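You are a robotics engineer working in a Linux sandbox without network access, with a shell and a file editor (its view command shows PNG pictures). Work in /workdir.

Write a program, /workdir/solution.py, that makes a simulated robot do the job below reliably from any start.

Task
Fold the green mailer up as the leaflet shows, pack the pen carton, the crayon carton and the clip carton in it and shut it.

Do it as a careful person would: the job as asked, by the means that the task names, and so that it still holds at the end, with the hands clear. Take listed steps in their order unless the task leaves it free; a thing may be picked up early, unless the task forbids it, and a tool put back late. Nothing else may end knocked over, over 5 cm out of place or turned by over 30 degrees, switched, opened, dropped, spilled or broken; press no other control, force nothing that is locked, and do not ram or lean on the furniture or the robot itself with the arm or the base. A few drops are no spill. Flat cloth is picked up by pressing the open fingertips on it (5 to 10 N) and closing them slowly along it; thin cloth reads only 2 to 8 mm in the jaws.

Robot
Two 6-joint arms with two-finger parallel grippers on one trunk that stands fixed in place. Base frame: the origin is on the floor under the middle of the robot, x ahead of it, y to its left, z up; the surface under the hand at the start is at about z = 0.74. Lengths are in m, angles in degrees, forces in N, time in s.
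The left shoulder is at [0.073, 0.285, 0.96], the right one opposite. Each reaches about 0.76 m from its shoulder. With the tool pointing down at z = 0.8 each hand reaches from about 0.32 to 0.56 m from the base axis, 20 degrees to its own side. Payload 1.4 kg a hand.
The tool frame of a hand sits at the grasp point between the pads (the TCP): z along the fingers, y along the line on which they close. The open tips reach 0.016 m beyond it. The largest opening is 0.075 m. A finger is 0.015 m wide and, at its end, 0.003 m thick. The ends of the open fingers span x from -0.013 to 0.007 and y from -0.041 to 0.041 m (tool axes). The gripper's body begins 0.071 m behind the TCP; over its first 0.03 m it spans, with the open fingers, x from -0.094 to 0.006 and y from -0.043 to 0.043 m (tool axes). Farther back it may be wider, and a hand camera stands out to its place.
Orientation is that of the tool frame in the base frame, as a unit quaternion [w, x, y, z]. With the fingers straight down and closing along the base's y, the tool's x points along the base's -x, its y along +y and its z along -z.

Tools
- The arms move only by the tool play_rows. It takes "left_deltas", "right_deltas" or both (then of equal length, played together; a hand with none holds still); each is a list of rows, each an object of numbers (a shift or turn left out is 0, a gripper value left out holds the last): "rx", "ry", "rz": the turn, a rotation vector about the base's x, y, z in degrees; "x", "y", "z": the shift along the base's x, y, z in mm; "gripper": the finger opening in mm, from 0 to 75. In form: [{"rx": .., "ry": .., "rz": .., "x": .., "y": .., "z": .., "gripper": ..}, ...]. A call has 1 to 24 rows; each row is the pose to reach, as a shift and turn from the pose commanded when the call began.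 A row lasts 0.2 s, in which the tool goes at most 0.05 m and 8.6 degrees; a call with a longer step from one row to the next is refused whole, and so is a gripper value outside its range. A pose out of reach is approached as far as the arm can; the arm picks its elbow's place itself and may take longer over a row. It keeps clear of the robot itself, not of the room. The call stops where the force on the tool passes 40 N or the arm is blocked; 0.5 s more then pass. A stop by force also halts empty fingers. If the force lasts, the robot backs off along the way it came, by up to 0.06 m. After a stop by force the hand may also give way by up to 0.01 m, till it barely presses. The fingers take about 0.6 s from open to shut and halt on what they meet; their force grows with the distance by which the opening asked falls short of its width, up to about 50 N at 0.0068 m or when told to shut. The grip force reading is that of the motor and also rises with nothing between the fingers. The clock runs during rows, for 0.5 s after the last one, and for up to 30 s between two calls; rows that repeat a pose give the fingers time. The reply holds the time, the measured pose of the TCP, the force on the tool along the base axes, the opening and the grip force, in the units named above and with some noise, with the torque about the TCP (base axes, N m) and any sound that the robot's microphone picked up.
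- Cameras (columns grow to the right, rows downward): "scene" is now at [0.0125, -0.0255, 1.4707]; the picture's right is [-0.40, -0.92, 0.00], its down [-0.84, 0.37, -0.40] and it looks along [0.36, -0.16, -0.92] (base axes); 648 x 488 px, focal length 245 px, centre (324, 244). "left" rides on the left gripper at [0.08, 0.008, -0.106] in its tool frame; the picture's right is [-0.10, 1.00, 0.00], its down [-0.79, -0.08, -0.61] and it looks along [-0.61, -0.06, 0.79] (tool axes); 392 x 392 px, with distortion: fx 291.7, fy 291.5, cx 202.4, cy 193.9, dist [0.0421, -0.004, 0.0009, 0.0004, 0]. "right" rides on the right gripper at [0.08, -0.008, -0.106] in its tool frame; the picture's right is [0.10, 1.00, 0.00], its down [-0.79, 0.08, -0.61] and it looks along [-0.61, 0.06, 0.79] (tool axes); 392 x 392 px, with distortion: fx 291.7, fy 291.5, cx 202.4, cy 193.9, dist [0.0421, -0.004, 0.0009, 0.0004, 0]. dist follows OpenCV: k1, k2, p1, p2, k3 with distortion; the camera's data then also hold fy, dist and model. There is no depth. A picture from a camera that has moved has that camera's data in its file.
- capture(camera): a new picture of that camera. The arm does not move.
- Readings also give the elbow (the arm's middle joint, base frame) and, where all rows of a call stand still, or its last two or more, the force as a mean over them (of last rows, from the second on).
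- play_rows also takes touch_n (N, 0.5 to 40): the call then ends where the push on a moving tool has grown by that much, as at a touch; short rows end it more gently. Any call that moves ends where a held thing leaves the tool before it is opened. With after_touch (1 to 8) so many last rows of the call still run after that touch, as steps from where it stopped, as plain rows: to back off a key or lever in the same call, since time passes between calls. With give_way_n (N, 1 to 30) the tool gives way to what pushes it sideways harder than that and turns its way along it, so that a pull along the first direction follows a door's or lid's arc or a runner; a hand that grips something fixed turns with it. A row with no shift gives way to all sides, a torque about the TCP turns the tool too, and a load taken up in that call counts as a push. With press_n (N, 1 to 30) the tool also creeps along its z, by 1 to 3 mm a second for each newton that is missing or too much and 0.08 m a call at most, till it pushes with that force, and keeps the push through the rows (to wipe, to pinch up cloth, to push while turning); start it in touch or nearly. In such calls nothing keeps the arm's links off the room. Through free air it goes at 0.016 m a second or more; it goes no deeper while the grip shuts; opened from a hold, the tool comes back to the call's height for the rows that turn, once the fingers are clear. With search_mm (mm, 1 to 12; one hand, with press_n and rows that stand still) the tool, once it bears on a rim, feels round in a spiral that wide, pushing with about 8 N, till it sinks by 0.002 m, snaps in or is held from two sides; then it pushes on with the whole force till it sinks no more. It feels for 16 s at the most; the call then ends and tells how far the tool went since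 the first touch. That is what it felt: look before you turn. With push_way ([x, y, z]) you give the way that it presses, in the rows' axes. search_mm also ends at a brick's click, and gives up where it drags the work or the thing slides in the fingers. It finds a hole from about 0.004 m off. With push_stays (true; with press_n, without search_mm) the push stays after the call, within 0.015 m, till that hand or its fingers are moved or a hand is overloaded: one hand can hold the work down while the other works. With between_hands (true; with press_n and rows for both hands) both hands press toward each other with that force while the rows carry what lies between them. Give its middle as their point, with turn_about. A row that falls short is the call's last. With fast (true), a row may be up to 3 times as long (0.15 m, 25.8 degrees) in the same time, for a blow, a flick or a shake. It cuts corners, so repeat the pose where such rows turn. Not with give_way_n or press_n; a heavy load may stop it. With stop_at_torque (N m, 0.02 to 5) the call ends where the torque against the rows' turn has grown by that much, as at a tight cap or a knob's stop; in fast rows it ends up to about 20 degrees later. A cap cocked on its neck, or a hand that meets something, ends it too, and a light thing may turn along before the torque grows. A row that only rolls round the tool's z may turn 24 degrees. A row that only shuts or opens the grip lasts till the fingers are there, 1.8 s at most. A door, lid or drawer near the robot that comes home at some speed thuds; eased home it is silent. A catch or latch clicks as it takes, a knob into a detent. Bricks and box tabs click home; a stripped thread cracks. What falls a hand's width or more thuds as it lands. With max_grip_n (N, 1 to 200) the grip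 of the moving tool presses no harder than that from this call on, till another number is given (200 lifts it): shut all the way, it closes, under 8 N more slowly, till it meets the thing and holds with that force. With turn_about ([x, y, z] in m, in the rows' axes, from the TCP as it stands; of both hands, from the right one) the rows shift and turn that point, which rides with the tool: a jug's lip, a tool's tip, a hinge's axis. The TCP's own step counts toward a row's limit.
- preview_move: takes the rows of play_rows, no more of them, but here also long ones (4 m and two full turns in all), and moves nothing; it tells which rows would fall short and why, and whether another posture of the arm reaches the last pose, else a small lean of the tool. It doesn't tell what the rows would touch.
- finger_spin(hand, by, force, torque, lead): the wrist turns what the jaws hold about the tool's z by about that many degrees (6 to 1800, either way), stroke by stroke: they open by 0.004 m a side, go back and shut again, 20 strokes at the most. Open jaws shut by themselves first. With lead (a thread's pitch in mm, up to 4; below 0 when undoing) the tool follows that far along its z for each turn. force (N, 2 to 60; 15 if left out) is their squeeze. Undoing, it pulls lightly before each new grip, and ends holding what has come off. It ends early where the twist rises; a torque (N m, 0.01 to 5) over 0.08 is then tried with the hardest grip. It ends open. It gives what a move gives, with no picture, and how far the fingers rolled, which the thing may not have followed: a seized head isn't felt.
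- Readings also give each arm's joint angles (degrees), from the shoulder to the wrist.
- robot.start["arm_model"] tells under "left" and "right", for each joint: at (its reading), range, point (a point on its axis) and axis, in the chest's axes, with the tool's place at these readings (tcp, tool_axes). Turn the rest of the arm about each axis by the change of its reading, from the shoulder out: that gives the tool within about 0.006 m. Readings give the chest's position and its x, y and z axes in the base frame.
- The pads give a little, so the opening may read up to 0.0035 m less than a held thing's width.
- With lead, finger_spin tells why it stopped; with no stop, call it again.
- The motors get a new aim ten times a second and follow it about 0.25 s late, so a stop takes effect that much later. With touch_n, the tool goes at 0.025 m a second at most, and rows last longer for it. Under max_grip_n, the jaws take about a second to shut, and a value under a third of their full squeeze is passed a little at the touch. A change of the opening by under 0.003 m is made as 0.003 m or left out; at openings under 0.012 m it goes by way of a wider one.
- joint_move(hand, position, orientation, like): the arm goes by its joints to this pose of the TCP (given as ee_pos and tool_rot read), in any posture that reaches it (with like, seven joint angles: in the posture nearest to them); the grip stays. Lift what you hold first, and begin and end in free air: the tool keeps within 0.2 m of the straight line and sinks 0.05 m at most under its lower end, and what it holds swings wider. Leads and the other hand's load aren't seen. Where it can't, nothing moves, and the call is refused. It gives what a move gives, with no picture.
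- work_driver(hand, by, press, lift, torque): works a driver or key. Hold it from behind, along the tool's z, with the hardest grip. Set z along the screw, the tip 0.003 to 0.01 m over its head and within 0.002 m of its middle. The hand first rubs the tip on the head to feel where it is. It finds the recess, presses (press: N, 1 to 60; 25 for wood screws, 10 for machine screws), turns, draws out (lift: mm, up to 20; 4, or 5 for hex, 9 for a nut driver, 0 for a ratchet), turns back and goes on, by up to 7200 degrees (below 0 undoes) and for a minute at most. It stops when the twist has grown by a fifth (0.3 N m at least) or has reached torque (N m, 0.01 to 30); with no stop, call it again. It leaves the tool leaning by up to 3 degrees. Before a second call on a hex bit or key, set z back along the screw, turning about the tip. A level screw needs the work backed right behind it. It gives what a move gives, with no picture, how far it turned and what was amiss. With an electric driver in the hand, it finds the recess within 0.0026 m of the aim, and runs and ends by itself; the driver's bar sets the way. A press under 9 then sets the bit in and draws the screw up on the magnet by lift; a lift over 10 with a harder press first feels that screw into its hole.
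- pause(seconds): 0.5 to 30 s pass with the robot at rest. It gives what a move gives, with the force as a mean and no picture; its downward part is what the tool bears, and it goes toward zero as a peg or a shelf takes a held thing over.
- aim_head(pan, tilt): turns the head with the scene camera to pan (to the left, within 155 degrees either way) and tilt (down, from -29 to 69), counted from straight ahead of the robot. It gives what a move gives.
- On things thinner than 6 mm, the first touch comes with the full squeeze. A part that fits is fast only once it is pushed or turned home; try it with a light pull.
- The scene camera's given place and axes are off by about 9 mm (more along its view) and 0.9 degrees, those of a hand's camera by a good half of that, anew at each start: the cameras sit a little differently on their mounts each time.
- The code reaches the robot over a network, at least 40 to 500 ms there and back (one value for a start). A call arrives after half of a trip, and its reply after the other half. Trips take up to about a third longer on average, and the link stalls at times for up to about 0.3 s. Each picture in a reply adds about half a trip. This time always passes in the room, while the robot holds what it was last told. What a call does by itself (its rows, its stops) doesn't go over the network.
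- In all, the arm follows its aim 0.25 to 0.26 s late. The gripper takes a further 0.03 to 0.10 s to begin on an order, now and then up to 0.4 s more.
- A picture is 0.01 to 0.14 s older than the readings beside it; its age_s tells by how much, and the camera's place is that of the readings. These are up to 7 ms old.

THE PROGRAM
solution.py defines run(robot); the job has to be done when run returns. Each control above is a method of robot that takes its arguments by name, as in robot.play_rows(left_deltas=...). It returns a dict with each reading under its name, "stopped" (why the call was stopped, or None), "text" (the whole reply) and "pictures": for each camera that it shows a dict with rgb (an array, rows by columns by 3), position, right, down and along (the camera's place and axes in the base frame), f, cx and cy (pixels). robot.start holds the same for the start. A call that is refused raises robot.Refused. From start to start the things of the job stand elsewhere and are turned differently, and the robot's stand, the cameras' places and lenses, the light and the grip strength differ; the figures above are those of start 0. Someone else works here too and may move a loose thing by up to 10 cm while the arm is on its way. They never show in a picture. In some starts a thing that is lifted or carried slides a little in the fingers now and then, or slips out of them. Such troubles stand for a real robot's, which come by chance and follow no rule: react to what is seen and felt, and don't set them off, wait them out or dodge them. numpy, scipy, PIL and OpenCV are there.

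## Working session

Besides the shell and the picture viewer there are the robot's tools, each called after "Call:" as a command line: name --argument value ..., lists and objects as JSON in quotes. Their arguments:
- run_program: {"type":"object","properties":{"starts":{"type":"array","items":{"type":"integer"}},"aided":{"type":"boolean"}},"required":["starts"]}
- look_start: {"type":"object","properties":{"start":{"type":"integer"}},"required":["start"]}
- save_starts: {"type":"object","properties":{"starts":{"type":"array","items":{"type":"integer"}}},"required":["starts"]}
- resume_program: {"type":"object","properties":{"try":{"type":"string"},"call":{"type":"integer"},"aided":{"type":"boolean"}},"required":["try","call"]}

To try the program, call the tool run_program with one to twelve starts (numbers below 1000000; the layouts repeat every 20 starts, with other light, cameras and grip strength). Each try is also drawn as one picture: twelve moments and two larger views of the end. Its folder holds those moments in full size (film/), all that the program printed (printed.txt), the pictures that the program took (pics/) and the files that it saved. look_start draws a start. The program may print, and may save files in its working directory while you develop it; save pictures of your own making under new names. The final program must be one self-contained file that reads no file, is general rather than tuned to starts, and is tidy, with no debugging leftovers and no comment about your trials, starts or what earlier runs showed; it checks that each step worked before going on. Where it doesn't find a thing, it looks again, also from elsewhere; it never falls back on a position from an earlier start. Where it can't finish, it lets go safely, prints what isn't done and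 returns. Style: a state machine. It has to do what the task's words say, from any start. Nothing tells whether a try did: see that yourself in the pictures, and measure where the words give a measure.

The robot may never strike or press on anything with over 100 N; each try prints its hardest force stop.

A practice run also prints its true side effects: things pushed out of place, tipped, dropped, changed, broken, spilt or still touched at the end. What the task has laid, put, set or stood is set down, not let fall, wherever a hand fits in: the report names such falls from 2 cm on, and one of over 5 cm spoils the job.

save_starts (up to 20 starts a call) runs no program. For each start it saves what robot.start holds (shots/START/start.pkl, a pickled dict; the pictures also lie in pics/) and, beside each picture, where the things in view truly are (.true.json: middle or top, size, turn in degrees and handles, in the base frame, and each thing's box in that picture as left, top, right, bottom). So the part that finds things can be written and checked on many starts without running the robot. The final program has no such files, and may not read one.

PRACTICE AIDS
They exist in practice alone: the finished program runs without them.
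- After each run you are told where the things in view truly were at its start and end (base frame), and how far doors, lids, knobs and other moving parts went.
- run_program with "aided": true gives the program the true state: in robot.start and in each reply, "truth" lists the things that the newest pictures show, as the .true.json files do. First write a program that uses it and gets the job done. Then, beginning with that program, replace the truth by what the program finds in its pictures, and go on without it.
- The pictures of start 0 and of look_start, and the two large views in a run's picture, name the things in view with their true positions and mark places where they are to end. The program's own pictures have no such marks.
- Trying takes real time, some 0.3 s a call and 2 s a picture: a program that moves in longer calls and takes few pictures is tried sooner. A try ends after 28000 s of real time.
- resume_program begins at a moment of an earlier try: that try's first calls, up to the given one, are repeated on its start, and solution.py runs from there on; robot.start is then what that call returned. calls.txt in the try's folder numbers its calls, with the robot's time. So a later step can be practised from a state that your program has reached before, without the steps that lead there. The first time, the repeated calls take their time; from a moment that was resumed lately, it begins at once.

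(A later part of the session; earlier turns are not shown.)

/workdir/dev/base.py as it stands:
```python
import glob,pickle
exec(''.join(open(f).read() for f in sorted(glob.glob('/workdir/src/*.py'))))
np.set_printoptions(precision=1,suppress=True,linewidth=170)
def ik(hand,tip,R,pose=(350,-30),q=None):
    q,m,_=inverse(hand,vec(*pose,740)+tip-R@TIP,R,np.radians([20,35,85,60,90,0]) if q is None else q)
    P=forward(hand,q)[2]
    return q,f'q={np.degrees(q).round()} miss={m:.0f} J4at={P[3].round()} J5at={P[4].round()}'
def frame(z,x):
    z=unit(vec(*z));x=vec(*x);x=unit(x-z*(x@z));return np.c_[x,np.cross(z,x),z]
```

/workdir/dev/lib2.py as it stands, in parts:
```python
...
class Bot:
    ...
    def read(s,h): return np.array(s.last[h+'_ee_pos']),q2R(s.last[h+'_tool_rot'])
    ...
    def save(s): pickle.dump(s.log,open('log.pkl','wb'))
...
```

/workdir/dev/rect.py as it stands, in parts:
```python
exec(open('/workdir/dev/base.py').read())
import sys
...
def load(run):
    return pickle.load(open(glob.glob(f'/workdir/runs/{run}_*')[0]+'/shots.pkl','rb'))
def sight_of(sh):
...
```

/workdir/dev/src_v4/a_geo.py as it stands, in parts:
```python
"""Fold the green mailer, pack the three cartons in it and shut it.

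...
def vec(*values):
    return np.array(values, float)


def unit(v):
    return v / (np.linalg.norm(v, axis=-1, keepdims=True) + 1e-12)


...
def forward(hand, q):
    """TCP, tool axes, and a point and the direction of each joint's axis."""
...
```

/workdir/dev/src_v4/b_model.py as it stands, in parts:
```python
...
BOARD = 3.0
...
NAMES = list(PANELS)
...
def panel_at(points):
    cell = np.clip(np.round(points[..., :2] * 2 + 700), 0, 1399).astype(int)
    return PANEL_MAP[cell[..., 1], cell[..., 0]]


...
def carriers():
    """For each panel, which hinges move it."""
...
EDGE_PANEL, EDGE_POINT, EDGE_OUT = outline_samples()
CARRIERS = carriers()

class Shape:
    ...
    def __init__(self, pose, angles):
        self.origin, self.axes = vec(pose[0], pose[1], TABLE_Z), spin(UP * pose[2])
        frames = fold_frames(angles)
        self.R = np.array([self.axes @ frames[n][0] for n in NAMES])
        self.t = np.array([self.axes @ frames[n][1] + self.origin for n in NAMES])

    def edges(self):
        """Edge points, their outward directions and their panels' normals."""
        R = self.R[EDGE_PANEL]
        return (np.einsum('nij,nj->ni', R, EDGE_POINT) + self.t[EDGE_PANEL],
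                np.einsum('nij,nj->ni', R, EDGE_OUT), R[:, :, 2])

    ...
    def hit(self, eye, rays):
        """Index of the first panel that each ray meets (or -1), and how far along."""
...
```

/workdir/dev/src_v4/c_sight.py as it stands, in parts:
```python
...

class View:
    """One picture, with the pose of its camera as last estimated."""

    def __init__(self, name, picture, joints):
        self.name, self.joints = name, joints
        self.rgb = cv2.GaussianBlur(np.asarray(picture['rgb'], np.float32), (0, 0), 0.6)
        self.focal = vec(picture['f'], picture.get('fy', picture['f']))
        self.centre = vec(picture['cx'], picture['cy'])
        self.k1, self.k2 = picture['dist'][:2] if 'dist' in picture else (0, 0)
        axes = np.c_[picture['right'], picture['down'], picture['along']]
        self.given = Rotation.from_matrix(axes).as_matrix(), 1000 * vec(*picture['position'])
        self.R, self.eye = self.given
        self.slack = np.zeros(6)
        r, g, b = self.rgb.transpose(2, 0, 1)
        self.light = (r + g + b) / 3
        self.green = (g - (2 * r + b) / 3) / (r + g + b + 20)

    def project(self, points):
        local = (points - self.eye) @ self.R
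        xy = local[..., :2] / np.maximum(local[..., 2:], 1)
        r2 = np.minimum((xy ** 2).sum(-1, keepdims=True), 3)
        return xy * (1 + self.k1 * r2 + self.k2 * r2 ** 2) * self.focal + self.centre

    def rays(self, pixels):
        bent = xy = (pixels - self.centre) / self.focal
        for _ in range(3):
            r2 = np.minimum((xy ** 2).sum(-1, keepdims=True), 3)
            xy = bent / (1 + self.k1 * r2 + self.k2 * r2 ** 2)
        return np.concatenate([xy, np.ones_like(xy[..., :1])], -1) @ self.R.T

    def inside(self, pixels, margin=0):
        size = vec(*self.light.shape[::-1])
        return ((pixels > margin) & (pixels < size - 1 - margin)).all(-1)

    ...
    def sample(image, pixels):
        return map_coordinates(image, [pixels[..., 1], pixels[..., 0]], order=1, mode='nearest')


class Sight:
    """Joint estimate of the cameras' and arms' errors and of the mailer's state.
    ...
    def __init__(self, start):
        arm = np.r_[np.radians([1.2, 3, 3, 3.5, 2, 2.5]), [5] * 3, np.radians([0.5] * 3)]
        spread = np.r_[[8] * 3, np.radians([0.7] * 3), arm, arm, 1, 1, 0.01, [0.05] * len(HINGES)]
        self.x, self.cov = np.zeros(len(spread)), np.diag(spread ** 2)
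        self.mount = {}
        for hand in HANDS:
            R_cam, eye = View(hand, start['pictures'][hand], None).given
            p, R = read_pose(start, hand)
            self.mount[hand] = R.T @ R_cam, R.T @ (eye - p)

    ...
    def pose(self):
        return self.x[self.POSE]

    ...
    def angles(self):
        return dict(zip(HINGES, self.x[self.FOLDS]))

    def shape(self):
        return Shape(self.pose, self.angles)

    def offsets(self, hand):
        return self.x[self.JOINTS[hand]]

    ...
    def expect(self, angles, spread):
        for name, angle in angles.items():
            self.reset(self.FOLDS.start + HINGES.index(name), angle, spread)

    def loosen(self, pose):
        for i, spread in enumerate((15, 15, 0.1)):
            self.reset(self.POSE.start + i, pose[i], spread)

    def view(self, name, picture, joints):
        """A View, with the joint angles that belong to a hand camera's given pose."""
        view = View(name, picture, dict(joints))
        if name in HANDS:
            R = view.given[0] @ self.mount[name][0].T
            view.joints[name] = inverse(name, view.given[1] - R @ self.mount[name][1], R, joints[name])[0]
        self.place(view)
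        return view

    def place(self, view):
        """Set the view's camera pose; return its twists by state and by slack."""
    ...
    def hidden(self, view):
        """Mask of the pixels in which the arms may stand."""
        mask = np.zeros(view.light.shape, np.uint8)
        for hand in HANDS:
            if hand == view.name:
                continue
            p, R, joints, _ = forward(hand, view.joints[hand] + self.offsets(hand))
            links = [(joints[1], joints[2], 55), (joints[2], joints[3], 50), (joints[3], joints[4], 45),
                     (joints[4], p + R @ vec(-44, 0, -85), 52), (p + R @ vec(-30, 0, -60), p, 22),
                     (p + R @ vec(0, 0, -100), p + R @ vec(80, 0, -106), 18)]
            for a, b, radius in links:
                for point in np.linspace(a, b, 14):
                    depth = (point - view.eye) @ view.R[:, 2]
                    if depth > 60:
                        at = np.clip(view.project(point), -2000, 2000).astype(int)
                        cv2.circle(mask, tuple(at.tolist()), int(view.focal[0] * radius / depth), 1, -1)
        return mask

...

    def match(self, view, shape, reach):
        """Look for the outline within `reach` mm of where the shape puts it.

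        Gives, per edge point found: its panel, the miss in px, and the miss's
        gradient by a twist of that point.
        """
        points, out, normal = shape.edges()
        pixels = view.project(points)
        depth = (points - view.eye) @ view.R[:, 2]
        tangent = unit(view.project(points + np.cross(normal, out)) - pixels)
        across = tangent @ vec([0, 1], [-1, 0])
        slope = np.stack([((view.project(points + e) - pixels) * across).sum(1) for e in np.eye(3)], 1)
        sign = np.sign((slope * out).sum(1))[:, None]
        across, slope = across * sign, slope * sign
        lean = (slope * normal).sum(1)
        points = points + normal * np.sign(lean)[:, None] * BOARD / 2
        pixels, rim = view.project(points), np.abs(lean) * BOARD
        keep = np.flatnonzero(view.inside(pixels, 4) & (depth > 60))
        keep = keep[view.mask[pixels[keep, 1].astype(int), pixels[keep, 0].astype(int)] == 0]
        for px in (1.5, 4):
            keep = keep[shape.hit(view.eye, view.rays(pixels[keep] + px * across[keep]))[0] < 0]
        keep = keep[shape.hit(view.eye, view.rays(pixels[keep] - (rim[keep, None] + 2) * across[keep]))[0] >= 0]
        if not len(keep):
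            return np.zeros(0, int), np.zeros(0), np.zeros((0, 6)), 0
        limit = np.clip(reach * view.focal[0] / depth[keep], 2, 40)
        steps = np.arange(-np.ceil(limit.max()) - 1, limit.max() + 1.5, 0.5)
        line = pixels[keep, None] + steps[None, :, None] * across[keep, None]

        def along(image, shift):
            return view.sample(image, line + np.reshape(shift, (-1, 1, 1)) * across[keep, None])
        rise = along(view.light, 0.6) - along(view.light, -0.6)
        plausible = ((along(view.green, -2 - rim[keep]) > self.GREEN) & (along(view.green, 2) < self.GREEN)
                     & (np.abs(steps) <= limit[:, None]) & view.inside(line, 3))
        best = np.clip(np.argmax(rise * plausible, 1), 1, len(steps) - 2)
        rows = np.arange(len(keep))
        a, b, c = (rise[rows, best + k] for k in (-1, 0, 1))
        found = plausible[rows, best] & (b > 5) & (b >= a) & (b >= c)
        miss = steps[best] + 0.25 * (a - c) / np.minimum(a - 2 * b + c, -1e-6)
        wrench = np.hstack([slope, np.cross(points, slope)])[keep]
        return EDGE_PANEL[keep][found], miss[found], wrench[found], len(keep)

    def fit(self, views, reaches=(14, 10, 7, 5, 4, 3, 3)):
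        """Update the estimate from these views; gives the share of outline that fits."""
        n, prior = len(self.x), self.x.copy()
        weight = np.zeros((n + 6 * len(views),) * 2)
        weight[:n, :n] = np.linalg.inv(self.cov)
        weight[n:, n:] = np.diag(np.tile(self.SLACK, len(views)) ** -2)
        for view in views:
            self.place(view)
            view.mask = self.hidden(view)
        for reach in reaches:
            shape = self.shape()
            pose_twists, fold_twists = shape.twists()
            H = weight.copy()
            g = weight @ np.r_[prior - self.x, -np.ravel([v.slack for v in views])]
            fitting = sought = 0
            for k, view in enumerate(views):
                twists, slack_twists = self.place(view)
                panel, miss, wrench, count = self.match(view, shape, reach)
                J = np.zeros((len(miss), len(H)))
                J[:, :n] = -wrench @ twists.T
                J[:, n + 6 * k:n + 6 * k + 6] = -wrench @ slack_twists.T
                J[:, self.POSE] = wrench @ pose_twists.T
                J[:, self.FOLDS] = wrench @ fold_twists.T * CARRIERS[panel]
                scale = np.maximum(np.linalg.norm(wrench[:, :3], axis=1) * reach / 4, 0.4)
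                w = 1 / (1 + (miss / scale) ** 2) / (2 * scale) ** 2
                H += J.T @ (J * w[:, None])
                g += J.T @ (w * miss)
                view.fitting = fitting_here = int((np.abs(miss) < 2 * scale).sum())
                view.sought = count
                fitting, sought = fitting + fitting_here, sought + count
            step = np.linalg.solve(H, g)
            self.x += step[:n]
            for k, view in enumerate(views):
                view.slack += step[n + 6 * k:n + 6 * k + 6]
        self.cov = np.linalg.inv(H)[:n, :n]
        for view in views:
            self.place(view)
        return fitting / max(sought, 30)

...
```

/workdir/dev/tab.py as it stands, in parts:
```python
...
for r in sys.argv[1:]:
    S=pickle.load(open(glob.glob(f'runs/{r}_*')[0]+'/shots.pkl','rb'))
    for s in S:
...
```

View /workdir/v/a.png

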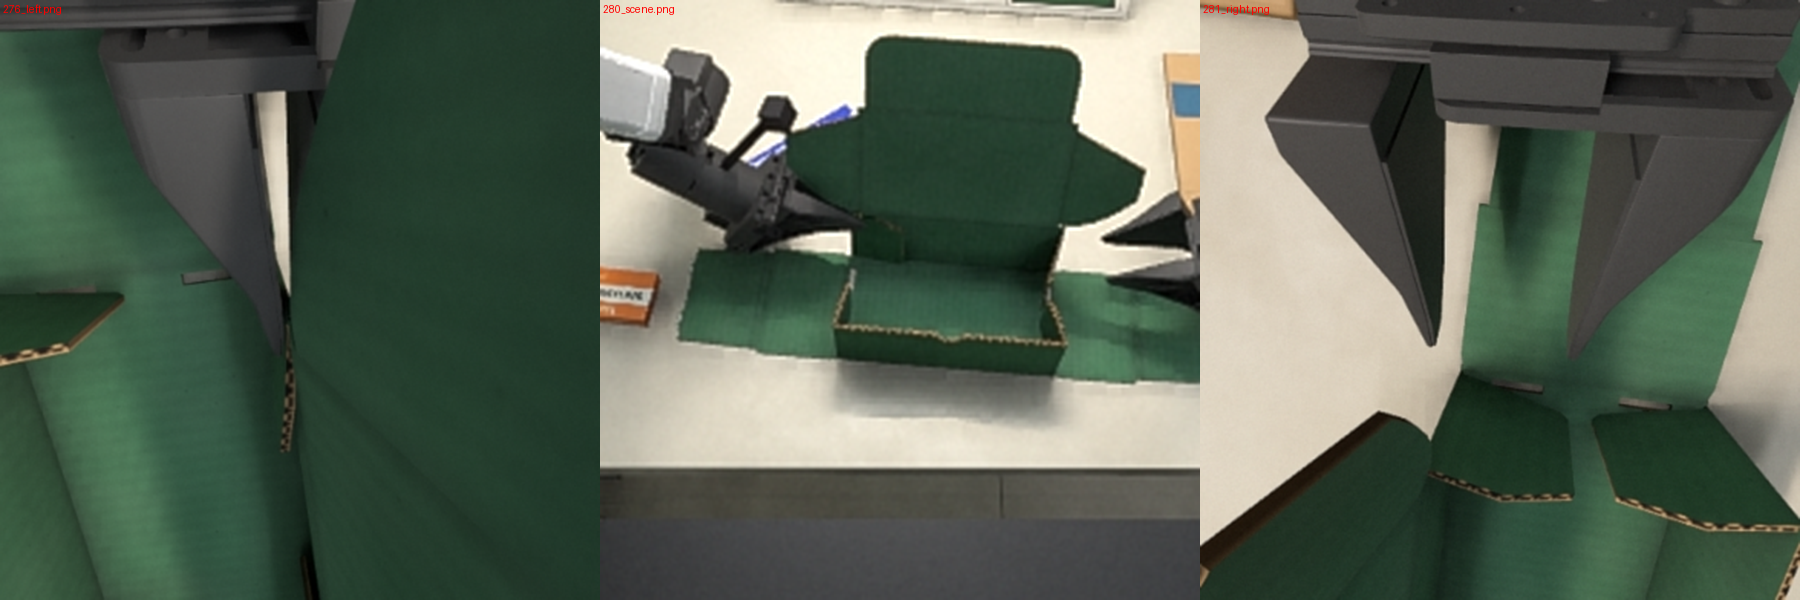

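```bash
cd /workdir && python3 - <<'EOF'
s=open('src/c_sight.py').read()

s=s.replace('''    def __init__(self, name, picture, joints):
        self.name, self.joints = name, joints
''','''    def __init__(self, name, picture, joints=None, opening=0):
        self.name, self.joints, self.opening = name, joints, opening
''')
s=s.replace("View(hand, start['pictures'][hand], None)","View(hand, start['pictures'][hand])")
s=s.replace('''    def view(self, name, picture, joints):''','''    def view(self, name, picture, joints, opening):''')
s=s.replace("view = View(name, picture, dict(joints))","view = View(name, picture, dict(joints), opening)")

s=s.replace('''            if hand == view.name:
                continue
            p, R, joints, _ = forward(hand, view.joints[hand] + self.offsets(hand))
''','''            p, R, joints, _ = forward(hand, view.joints[hand] + self.offsets(hand))
            if hand == view.name:
                for side in (-1, 1):
                    finger = (FINGER + (0, view.opening / 2, 0)) * (1, side, 1)
                    cv2.fillConvexPoly(mask, cv2.convexHull(np.int32(view.project(p + finger @ R.T))), 1)
                mask[int(view.project(p + R @ vec(6, 0, -60))[1]):] = 1
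                continue
''')
s=s.replace('''class View:''','''FINGER = vec([8, -1, 18], [8, 5, 18], [0, -1, 18], [8, -1, -62], [8, 30, -62], [-70, -1, -62], [-70, 20, -62])


class View:''',1)

a=s.index("    def match(self, view, shape, reach):");b=s.index("    def fit(self, views")
s=s[:a]+'''    def match(self, view, shape, reach):
        """Look for the mailer's edges within `reach` mm of where the shape puts them.

        An edge shows as a step from green to the ground, or, where green lies
        behind it, as the light line of the cut board. Gives, per edge point in
        view: its panel, the miss in px (nan if none is found), and the miss's
        gradient by a twist of that point.
        """
        points, out, normal = shape.edges()
        pixels, sight_line = view.project(points), points - view.eye
        depth = sight_line @ view.R[:, 2]
        tangent = unit(view.project(points + np.cross(normal, out)) - pixels)
        across = tangent @ vec([0, 1], [-1, 0])
        slope = np.stack([((view.project(points + e) - pixels) * across).sum(1) for e in np.eye(3)], 1)
        sign = np.sign((slope * out).sum(1))[:, None]
        across, slope = across * sign, slope * sign
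        lean = (slope * normal).sum(1)
        rim = np.abs(lean) * BOARD / 2

        def covered(index, px):
            return shape.hit(view.eye, view.rays(pixels[index] + px[index, None] * across[index]))[0] >= 0
        keep = np.flatnonzero(view.inside(pixels, 5) & (depth > 60))
        keep = keep[view.mask[pixels[keep, 1].astype(int), pixels[keep, 0].astype(int)] == 0]
        keep = keep[covered(keep, -rim - 2)]
        near, far = covered(keep, rim + 1.5), covered(keep, rim + 4)
        cut = keep[near & far & EDGE_CUT[keep] & ((unit(sight_line) * out).sum(1)[keep] < -0.4) & (out[keep, 2] > 0.2)]
        cut = cut[shape.hit(view.eye, unit(sight_line[cut]))[1] > np.linalg.norm(sight_line[cut], axis=1) - 4]
        keep = np.r_[keep[~near & ~far], cut]
        if not len(keep):
            return np.zeros(0, int), np.zeros(0), np.zeros((0, 6))
        is_cut, rim = np.isin(keep, cut)[:, None], rim[keep]
        limit = np.clip(reach * view.focal[0] / depth[keep], 2, 40)
        steps = np.arange(-np.ceil(limit.max()) - 1, limit.max() + 1.5, 0.5)
        line = pixels[keep, None] + steps[None, :, None] * across[keep, None]

        def along(image, shift):
            return view.sample(image, line + np.reshape(shift, (-1, 1, 1)) * across[keep, None])
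        red = view.rgb[..., 0]
        step = (along(view.light, rim + 0.6) - along(view.light, rim - 0.6))
        ridge = ((along(red, -0.6 * rim) + along(red, 0.6 * rim)) / 2
                 - np.maximum(along(red, -rim - 1.6), along(red, rim + 1.6)))
        strength = np.where(is_cut, ridge, step)
        plausible = ((along(view.green, -rim - 2) > self.GREEN) & ((along(view.green, rim + 2) > self.GREEN) == is_cut)
                     & (np.abs(steps) <= limit[:, None]) & view.inside(line, 3))
        best = np.clip(np.argmax(strength * plausible, 1), 1, len(steps) - 2)
        rows = np.arange(len(keep))
        a, b, c = (strength[rows, best + k] for k in (-1, 0, 1))
        found = plausible[rows, best] & (b > 5) & (b >= a) & (b >= c)
        miss = steps[best] + 0.25 * (a - c) / np.minimum(a - 2 * b + c, -1e-6)
        return EDGE_PANEL[keep], np.where(found, miss, np.nan), np.hstack([slope, np.cross(points, slope)])[keep]

'''+s[b:]

s=s.replace('''                panel, miss, wrench, count = self.match(view, shape, reach)
                J = np.zeros''','''                panel, miss, wrench = self.match(view, shape, reach)
                scale = np.maximum(np.linalg.norm(wrench[:, :3], axis=1) * reach / 4, 0.4)
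                self.sought += np.bincount(panel, minlength=len(NAMES))
                self.fitting += np.bincount(panel, np.abs(miss) < 2 * scale, len(NAMES))
                w = np.nan_to_num(1 / (1 + (miss / scale) ** 2) / (2 * scale) ** 2)
                J = np.zeros''')
s=s.replace('''                scale = np.maximum(np.linalg.norm(wrench[:, :3], axis=1) * reach / 4, 0.4)
                w = 1 / (1 + (miss / scale) ** 2) / (2 * scale) ** 2
''','')
s=s.replace('''                g += J.T @ (w * miss)
                view.fitting = fitting_here = int((np.abs(miss) < 2 * scale).sum())
                view.sought = count
                fitting, sought = fitting + fitting_here, sought + count
''','''                g += J.T @ (w * np.nan_to_num(miss))
''')
s=s.replace("            fitting = sought = 0\n","            self.fitting, self.sought = np.zeros((2, len(NAMES)))\n")
s=s.replace("return fitting / max(sought, 30)","return self.fitting.sum() / max(self.sought.sum(), 30)")
open('src/c_sight.py','w').write(s)

s=open('src/b_model.py').read()
s=s.replace("CARRIERS = carriers()","EDGE_CUT = panel_at(EDGE_POINT + 1.2 * EDGE_OUT) < 0\nCARRIERS = carriers()")
open('src/b_model.py','w').write(s)
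EOF
cat > dev/v1.py <<'EOF'
exec(open('/workdir/dev/base.py').read())
import sys,time
AB=lambda n:''.join(w[0] for w in n.split()) if n!='lid' else 'lid'
def load(run): return pickle.load(open(glob.glob(f'/workdir/runs/{run}_*')[0]+'/shots.pkl','rb'))
def sight(sh):
    S=Sight.__new__(Sight);S.x=sh['x'].copy();S.cov=sh['cov'].copy();S.mount=sh['mount'];return S
def view(S,sh): return S.view(sh['name'],sh['pic'],sh['joints'],sh['grip'].get(sh['name'],0))
def truth(sh): return {t['name'].replace('green mailer ',''):t['now'] for t in sh['truth'] or [] if 'now' in t}
def tpose(sh):
    for t in sh['truth'] or []:
        if t['name']=='green mailer': return vec(t['centre'][0]*1000,t['centre'][1]*1000,t['yaw']+90)
def draw(S,V,size=600):
    from PIL import Image,ImageDraw
    out=[]
    for v in V:
        S.place(v);v.mask=S.hidden(v);sh=S.shape();P=v.project(sh.edges()[0]);im=np.uint8(np.clip(v.rgb*(1-.3*v.mask[...,None])+v.mask[...,None]*vec(50,0,50),0,255))
        if v.name=='scene':
            c=v.project(vec(*S.pose[:2],790)).astype(int);r=85;im=im[c[1]-r:c[1]+r,c[0]-r:c[0]+r];P=P-(c-r)
        k=size/im.shape[0];im=Image.fromarray(im).resize((size,size),Image.LANCZOS);d=ImageDraw.Draw(im)
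        for p in (P+.5)*k: d.point(tuple(p),fill=(255,0,0));d.point((p[0]+1,p[1]),fill=(255,0,0))
        out.append(im)
    return out
def sheet(ims,cols=3):
    from PIL import Image
    s=ims[0].width;W=Image.new('RGB',(s*min(cols,len(ims)),s*((len(ims)+cols-1)//cols)))
    for i,im in enumerate(ims): W.paste(im,(i%cols*s,i//cols*s))
    W.save('/workdir/v/a.png')
EOF
cat > dev/v2.py <<'EOF'
exec(open('/workdir/dev/v1.py').read())
rng=np.random.default_rng(0)
for run,ns in (('076',(226,240,253,266,280)),('084',None),('092',None)):
    L=load(run);known={}
    for i,sh in enumerate(L):
        known.update(truth(sh))
        if sh['name']!='scene' or (ns and sh['n'] not in ns and i%6) or (not ns and i%4): continue
        S=sight(sh);T={**S.angles,**known};S.expect({n:a+rng.normal()*(5 if abs(a)>2 else 0) for n,a in T.items()},6);S.expect({n:0 for n,a in T.items() if abs(a)<1.5},1);S.loosen(S.pose+rng.normal(size=3)*(4,4,.03))
        t=time.time();f=S.fit([view(S,sh)],(20,14,10,7,5,4,3,3));tp=tpose(sh)
        print(run,sh['n'],f'{f:.2f} {time.time()-t:.1f}s',S.pose*[1,1,57.3]-tp if tp is not None else '',' '.join(f"{AB(n)}{S.angles[n]:.0f}/{a:.0f}" for n,a in T.items() if abs(a)>2 and abs(S.angles[n]-a)>2.5))
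EOF
python3 dev/v2.py
```

```text
076 183 0.88 0.1s [-6.9 12.2  2.3] tf-7/-3 rfe87/90
076 197 0.96 0.1s [-7.5 11.7  2.4] tf-9/-4 rfe180/172
076 213 0.92 0.1s [-6.7 12.9  1.9] rfe180/172
076 240 0.94 0.1s [-7.  11.9  1.5] fw90/82 lbe181/172 rbe175/172 rlw19/16
076 245 0.92 0.1s [-6.6 12.9  2.1] fw90/82 tf1/-2 rbe110/104 rlw19/16
084 278 0.92 0.1s [-6.6 12.7  2. ] lbe176/172 rfe83/90 rbe86/90 row93/90 rwt77/89
084 288 0.88 0.1s [-6.9 12.8  1.9] lbe109/104 rbe86/90 row83/90 riw88/91
084 297 0.68 0.1s [-6.5 14.9  1.4] lid-12/-15 tf-7/-4 lfe103/96 lbe83/103 low94/88 row87/90 rwt80/90 rlw11/16
084 305 0.89 0.1s [-6.6 12.6  1.8] low84/90 lwt87/99 liw52/49 rfe87/90 row99/90 rlw13/16
084 314 0.94 0.1s [-5.7 12.3  2.5] bw93/89 lid-20/-15 lbe82/90 low95/90 lwt72/82 rfe85/90 rbe93/90 riw93/90
092 332 0.88 0.1s [-7.5 13.   1.8] lfe85/90 lbe98/90 lwt84/87 rfe83/90 rbe82/90 rwt93/88 riw96/91
092 344 0.87 0.1s [-6.8 15.   2. ] lid-5/-8 tf80/86 low93/90 liw90/93 rfe101/86 rwt85/88 riw94/91
092 352 0.88 0.1s [-7.5  9.2  2.5] tf119/127 lfe96/90 lbe98/90 lwt81/87 liw84/93 rfe72/86 rbe87/90 row93/90 riw95/91
092 364 0.83 0.1s [-8.  9.  2.] tf62/65 lbe95/90 lwt92/87 liw99/93 rfe88/85 rbe87/90 row101/90 rwt85/88 rlw161/164
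092 379 0.88 0.1s [-7.2  9.6  2. ] bw94/90 lid-22/-16 lfe103/90 lbe95/90 lwt80/87 liw88/93 rbe85/90 rwt97/88 riw95/91 rlw96/92
092 392 0.91 0.1s [-7.   9.2  2.5] bw94/91 lid-12/-8 lfe93/90 lbe79/90 lwt92/87 liw99/93 rbe86/90 row92/90 rwt82/88 riw95/91 rlw95/92
092 400 0.74 0.1s [-3.  16.4  4.9] tf61/64 liw99/93 llw80/94 rfe95/90 riw86/91 rlw96/92
```

```bash
cd /workdir; ls; ls src dev; wc -l src/*.py
```

```text
dev
pics
runs
shots
solution.py
src
start0
v
dev:
base.py
c1.py
c2.py
c3.py
c4.py
calib0.pkl
calib0.py
chk.py
e1.py
e2.py
e3.py
e4.py
e5.py
e6.py
e7.py
e8.py
fitko.py
g1.py
geo.py
harness.py
k0.py
k1.py
k10.py
k11.py
k12.py
k13.py
k14.py
k15.py
k16.py
k2.py
k3.py
k4.py
k5.py
k6.py
k7.py
k8.py
k9.py
kin.py
ko.npy
lib0.py
lib1.py
lib2.py
mk.py
mk2.py
model.py
o.sh
old_front.py
old_sides.py
p.sh
rect.py
sheet.py
show.py
src_v1
src_v2
src_v3
src_v4
stages.py
t.py
tab.py
top.py
top2.py
true_poses.npy
v1.py
v2.py
viz.py
w1.py
w10.py
w2.py
w3.py
w3_latch.py
w4.py
w5.py
w6.py
w7.py
w8.py
w9.py
x1.py
x2.py
x3.py
x4.py
x5.py
y1.py
y2.py
y3.py
y4.py
y5.py
z1.py
z10.py
z11.py
z12.py
z13.py
z14.py
z15.py
z16.py
z17.py
z2.py
z3.py
z4.py
z5.py
z6.py
z7.py
z8.py
z9.py

src:
a_geo.py
b_model.py
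c_sight.py
d_hands.py
e_steps.py
f_walls.py
g_sides.py
i_lid.py
  144 src/a_geo.py
  141 src/b_model.py
  286 src/c_sight.py
  233 src/d_hands.py
  181 src/e_steps.py
  103 src/f_walls.py
  128 src/g_sides.py
   85 src/i_lid.py
 1301 total
```

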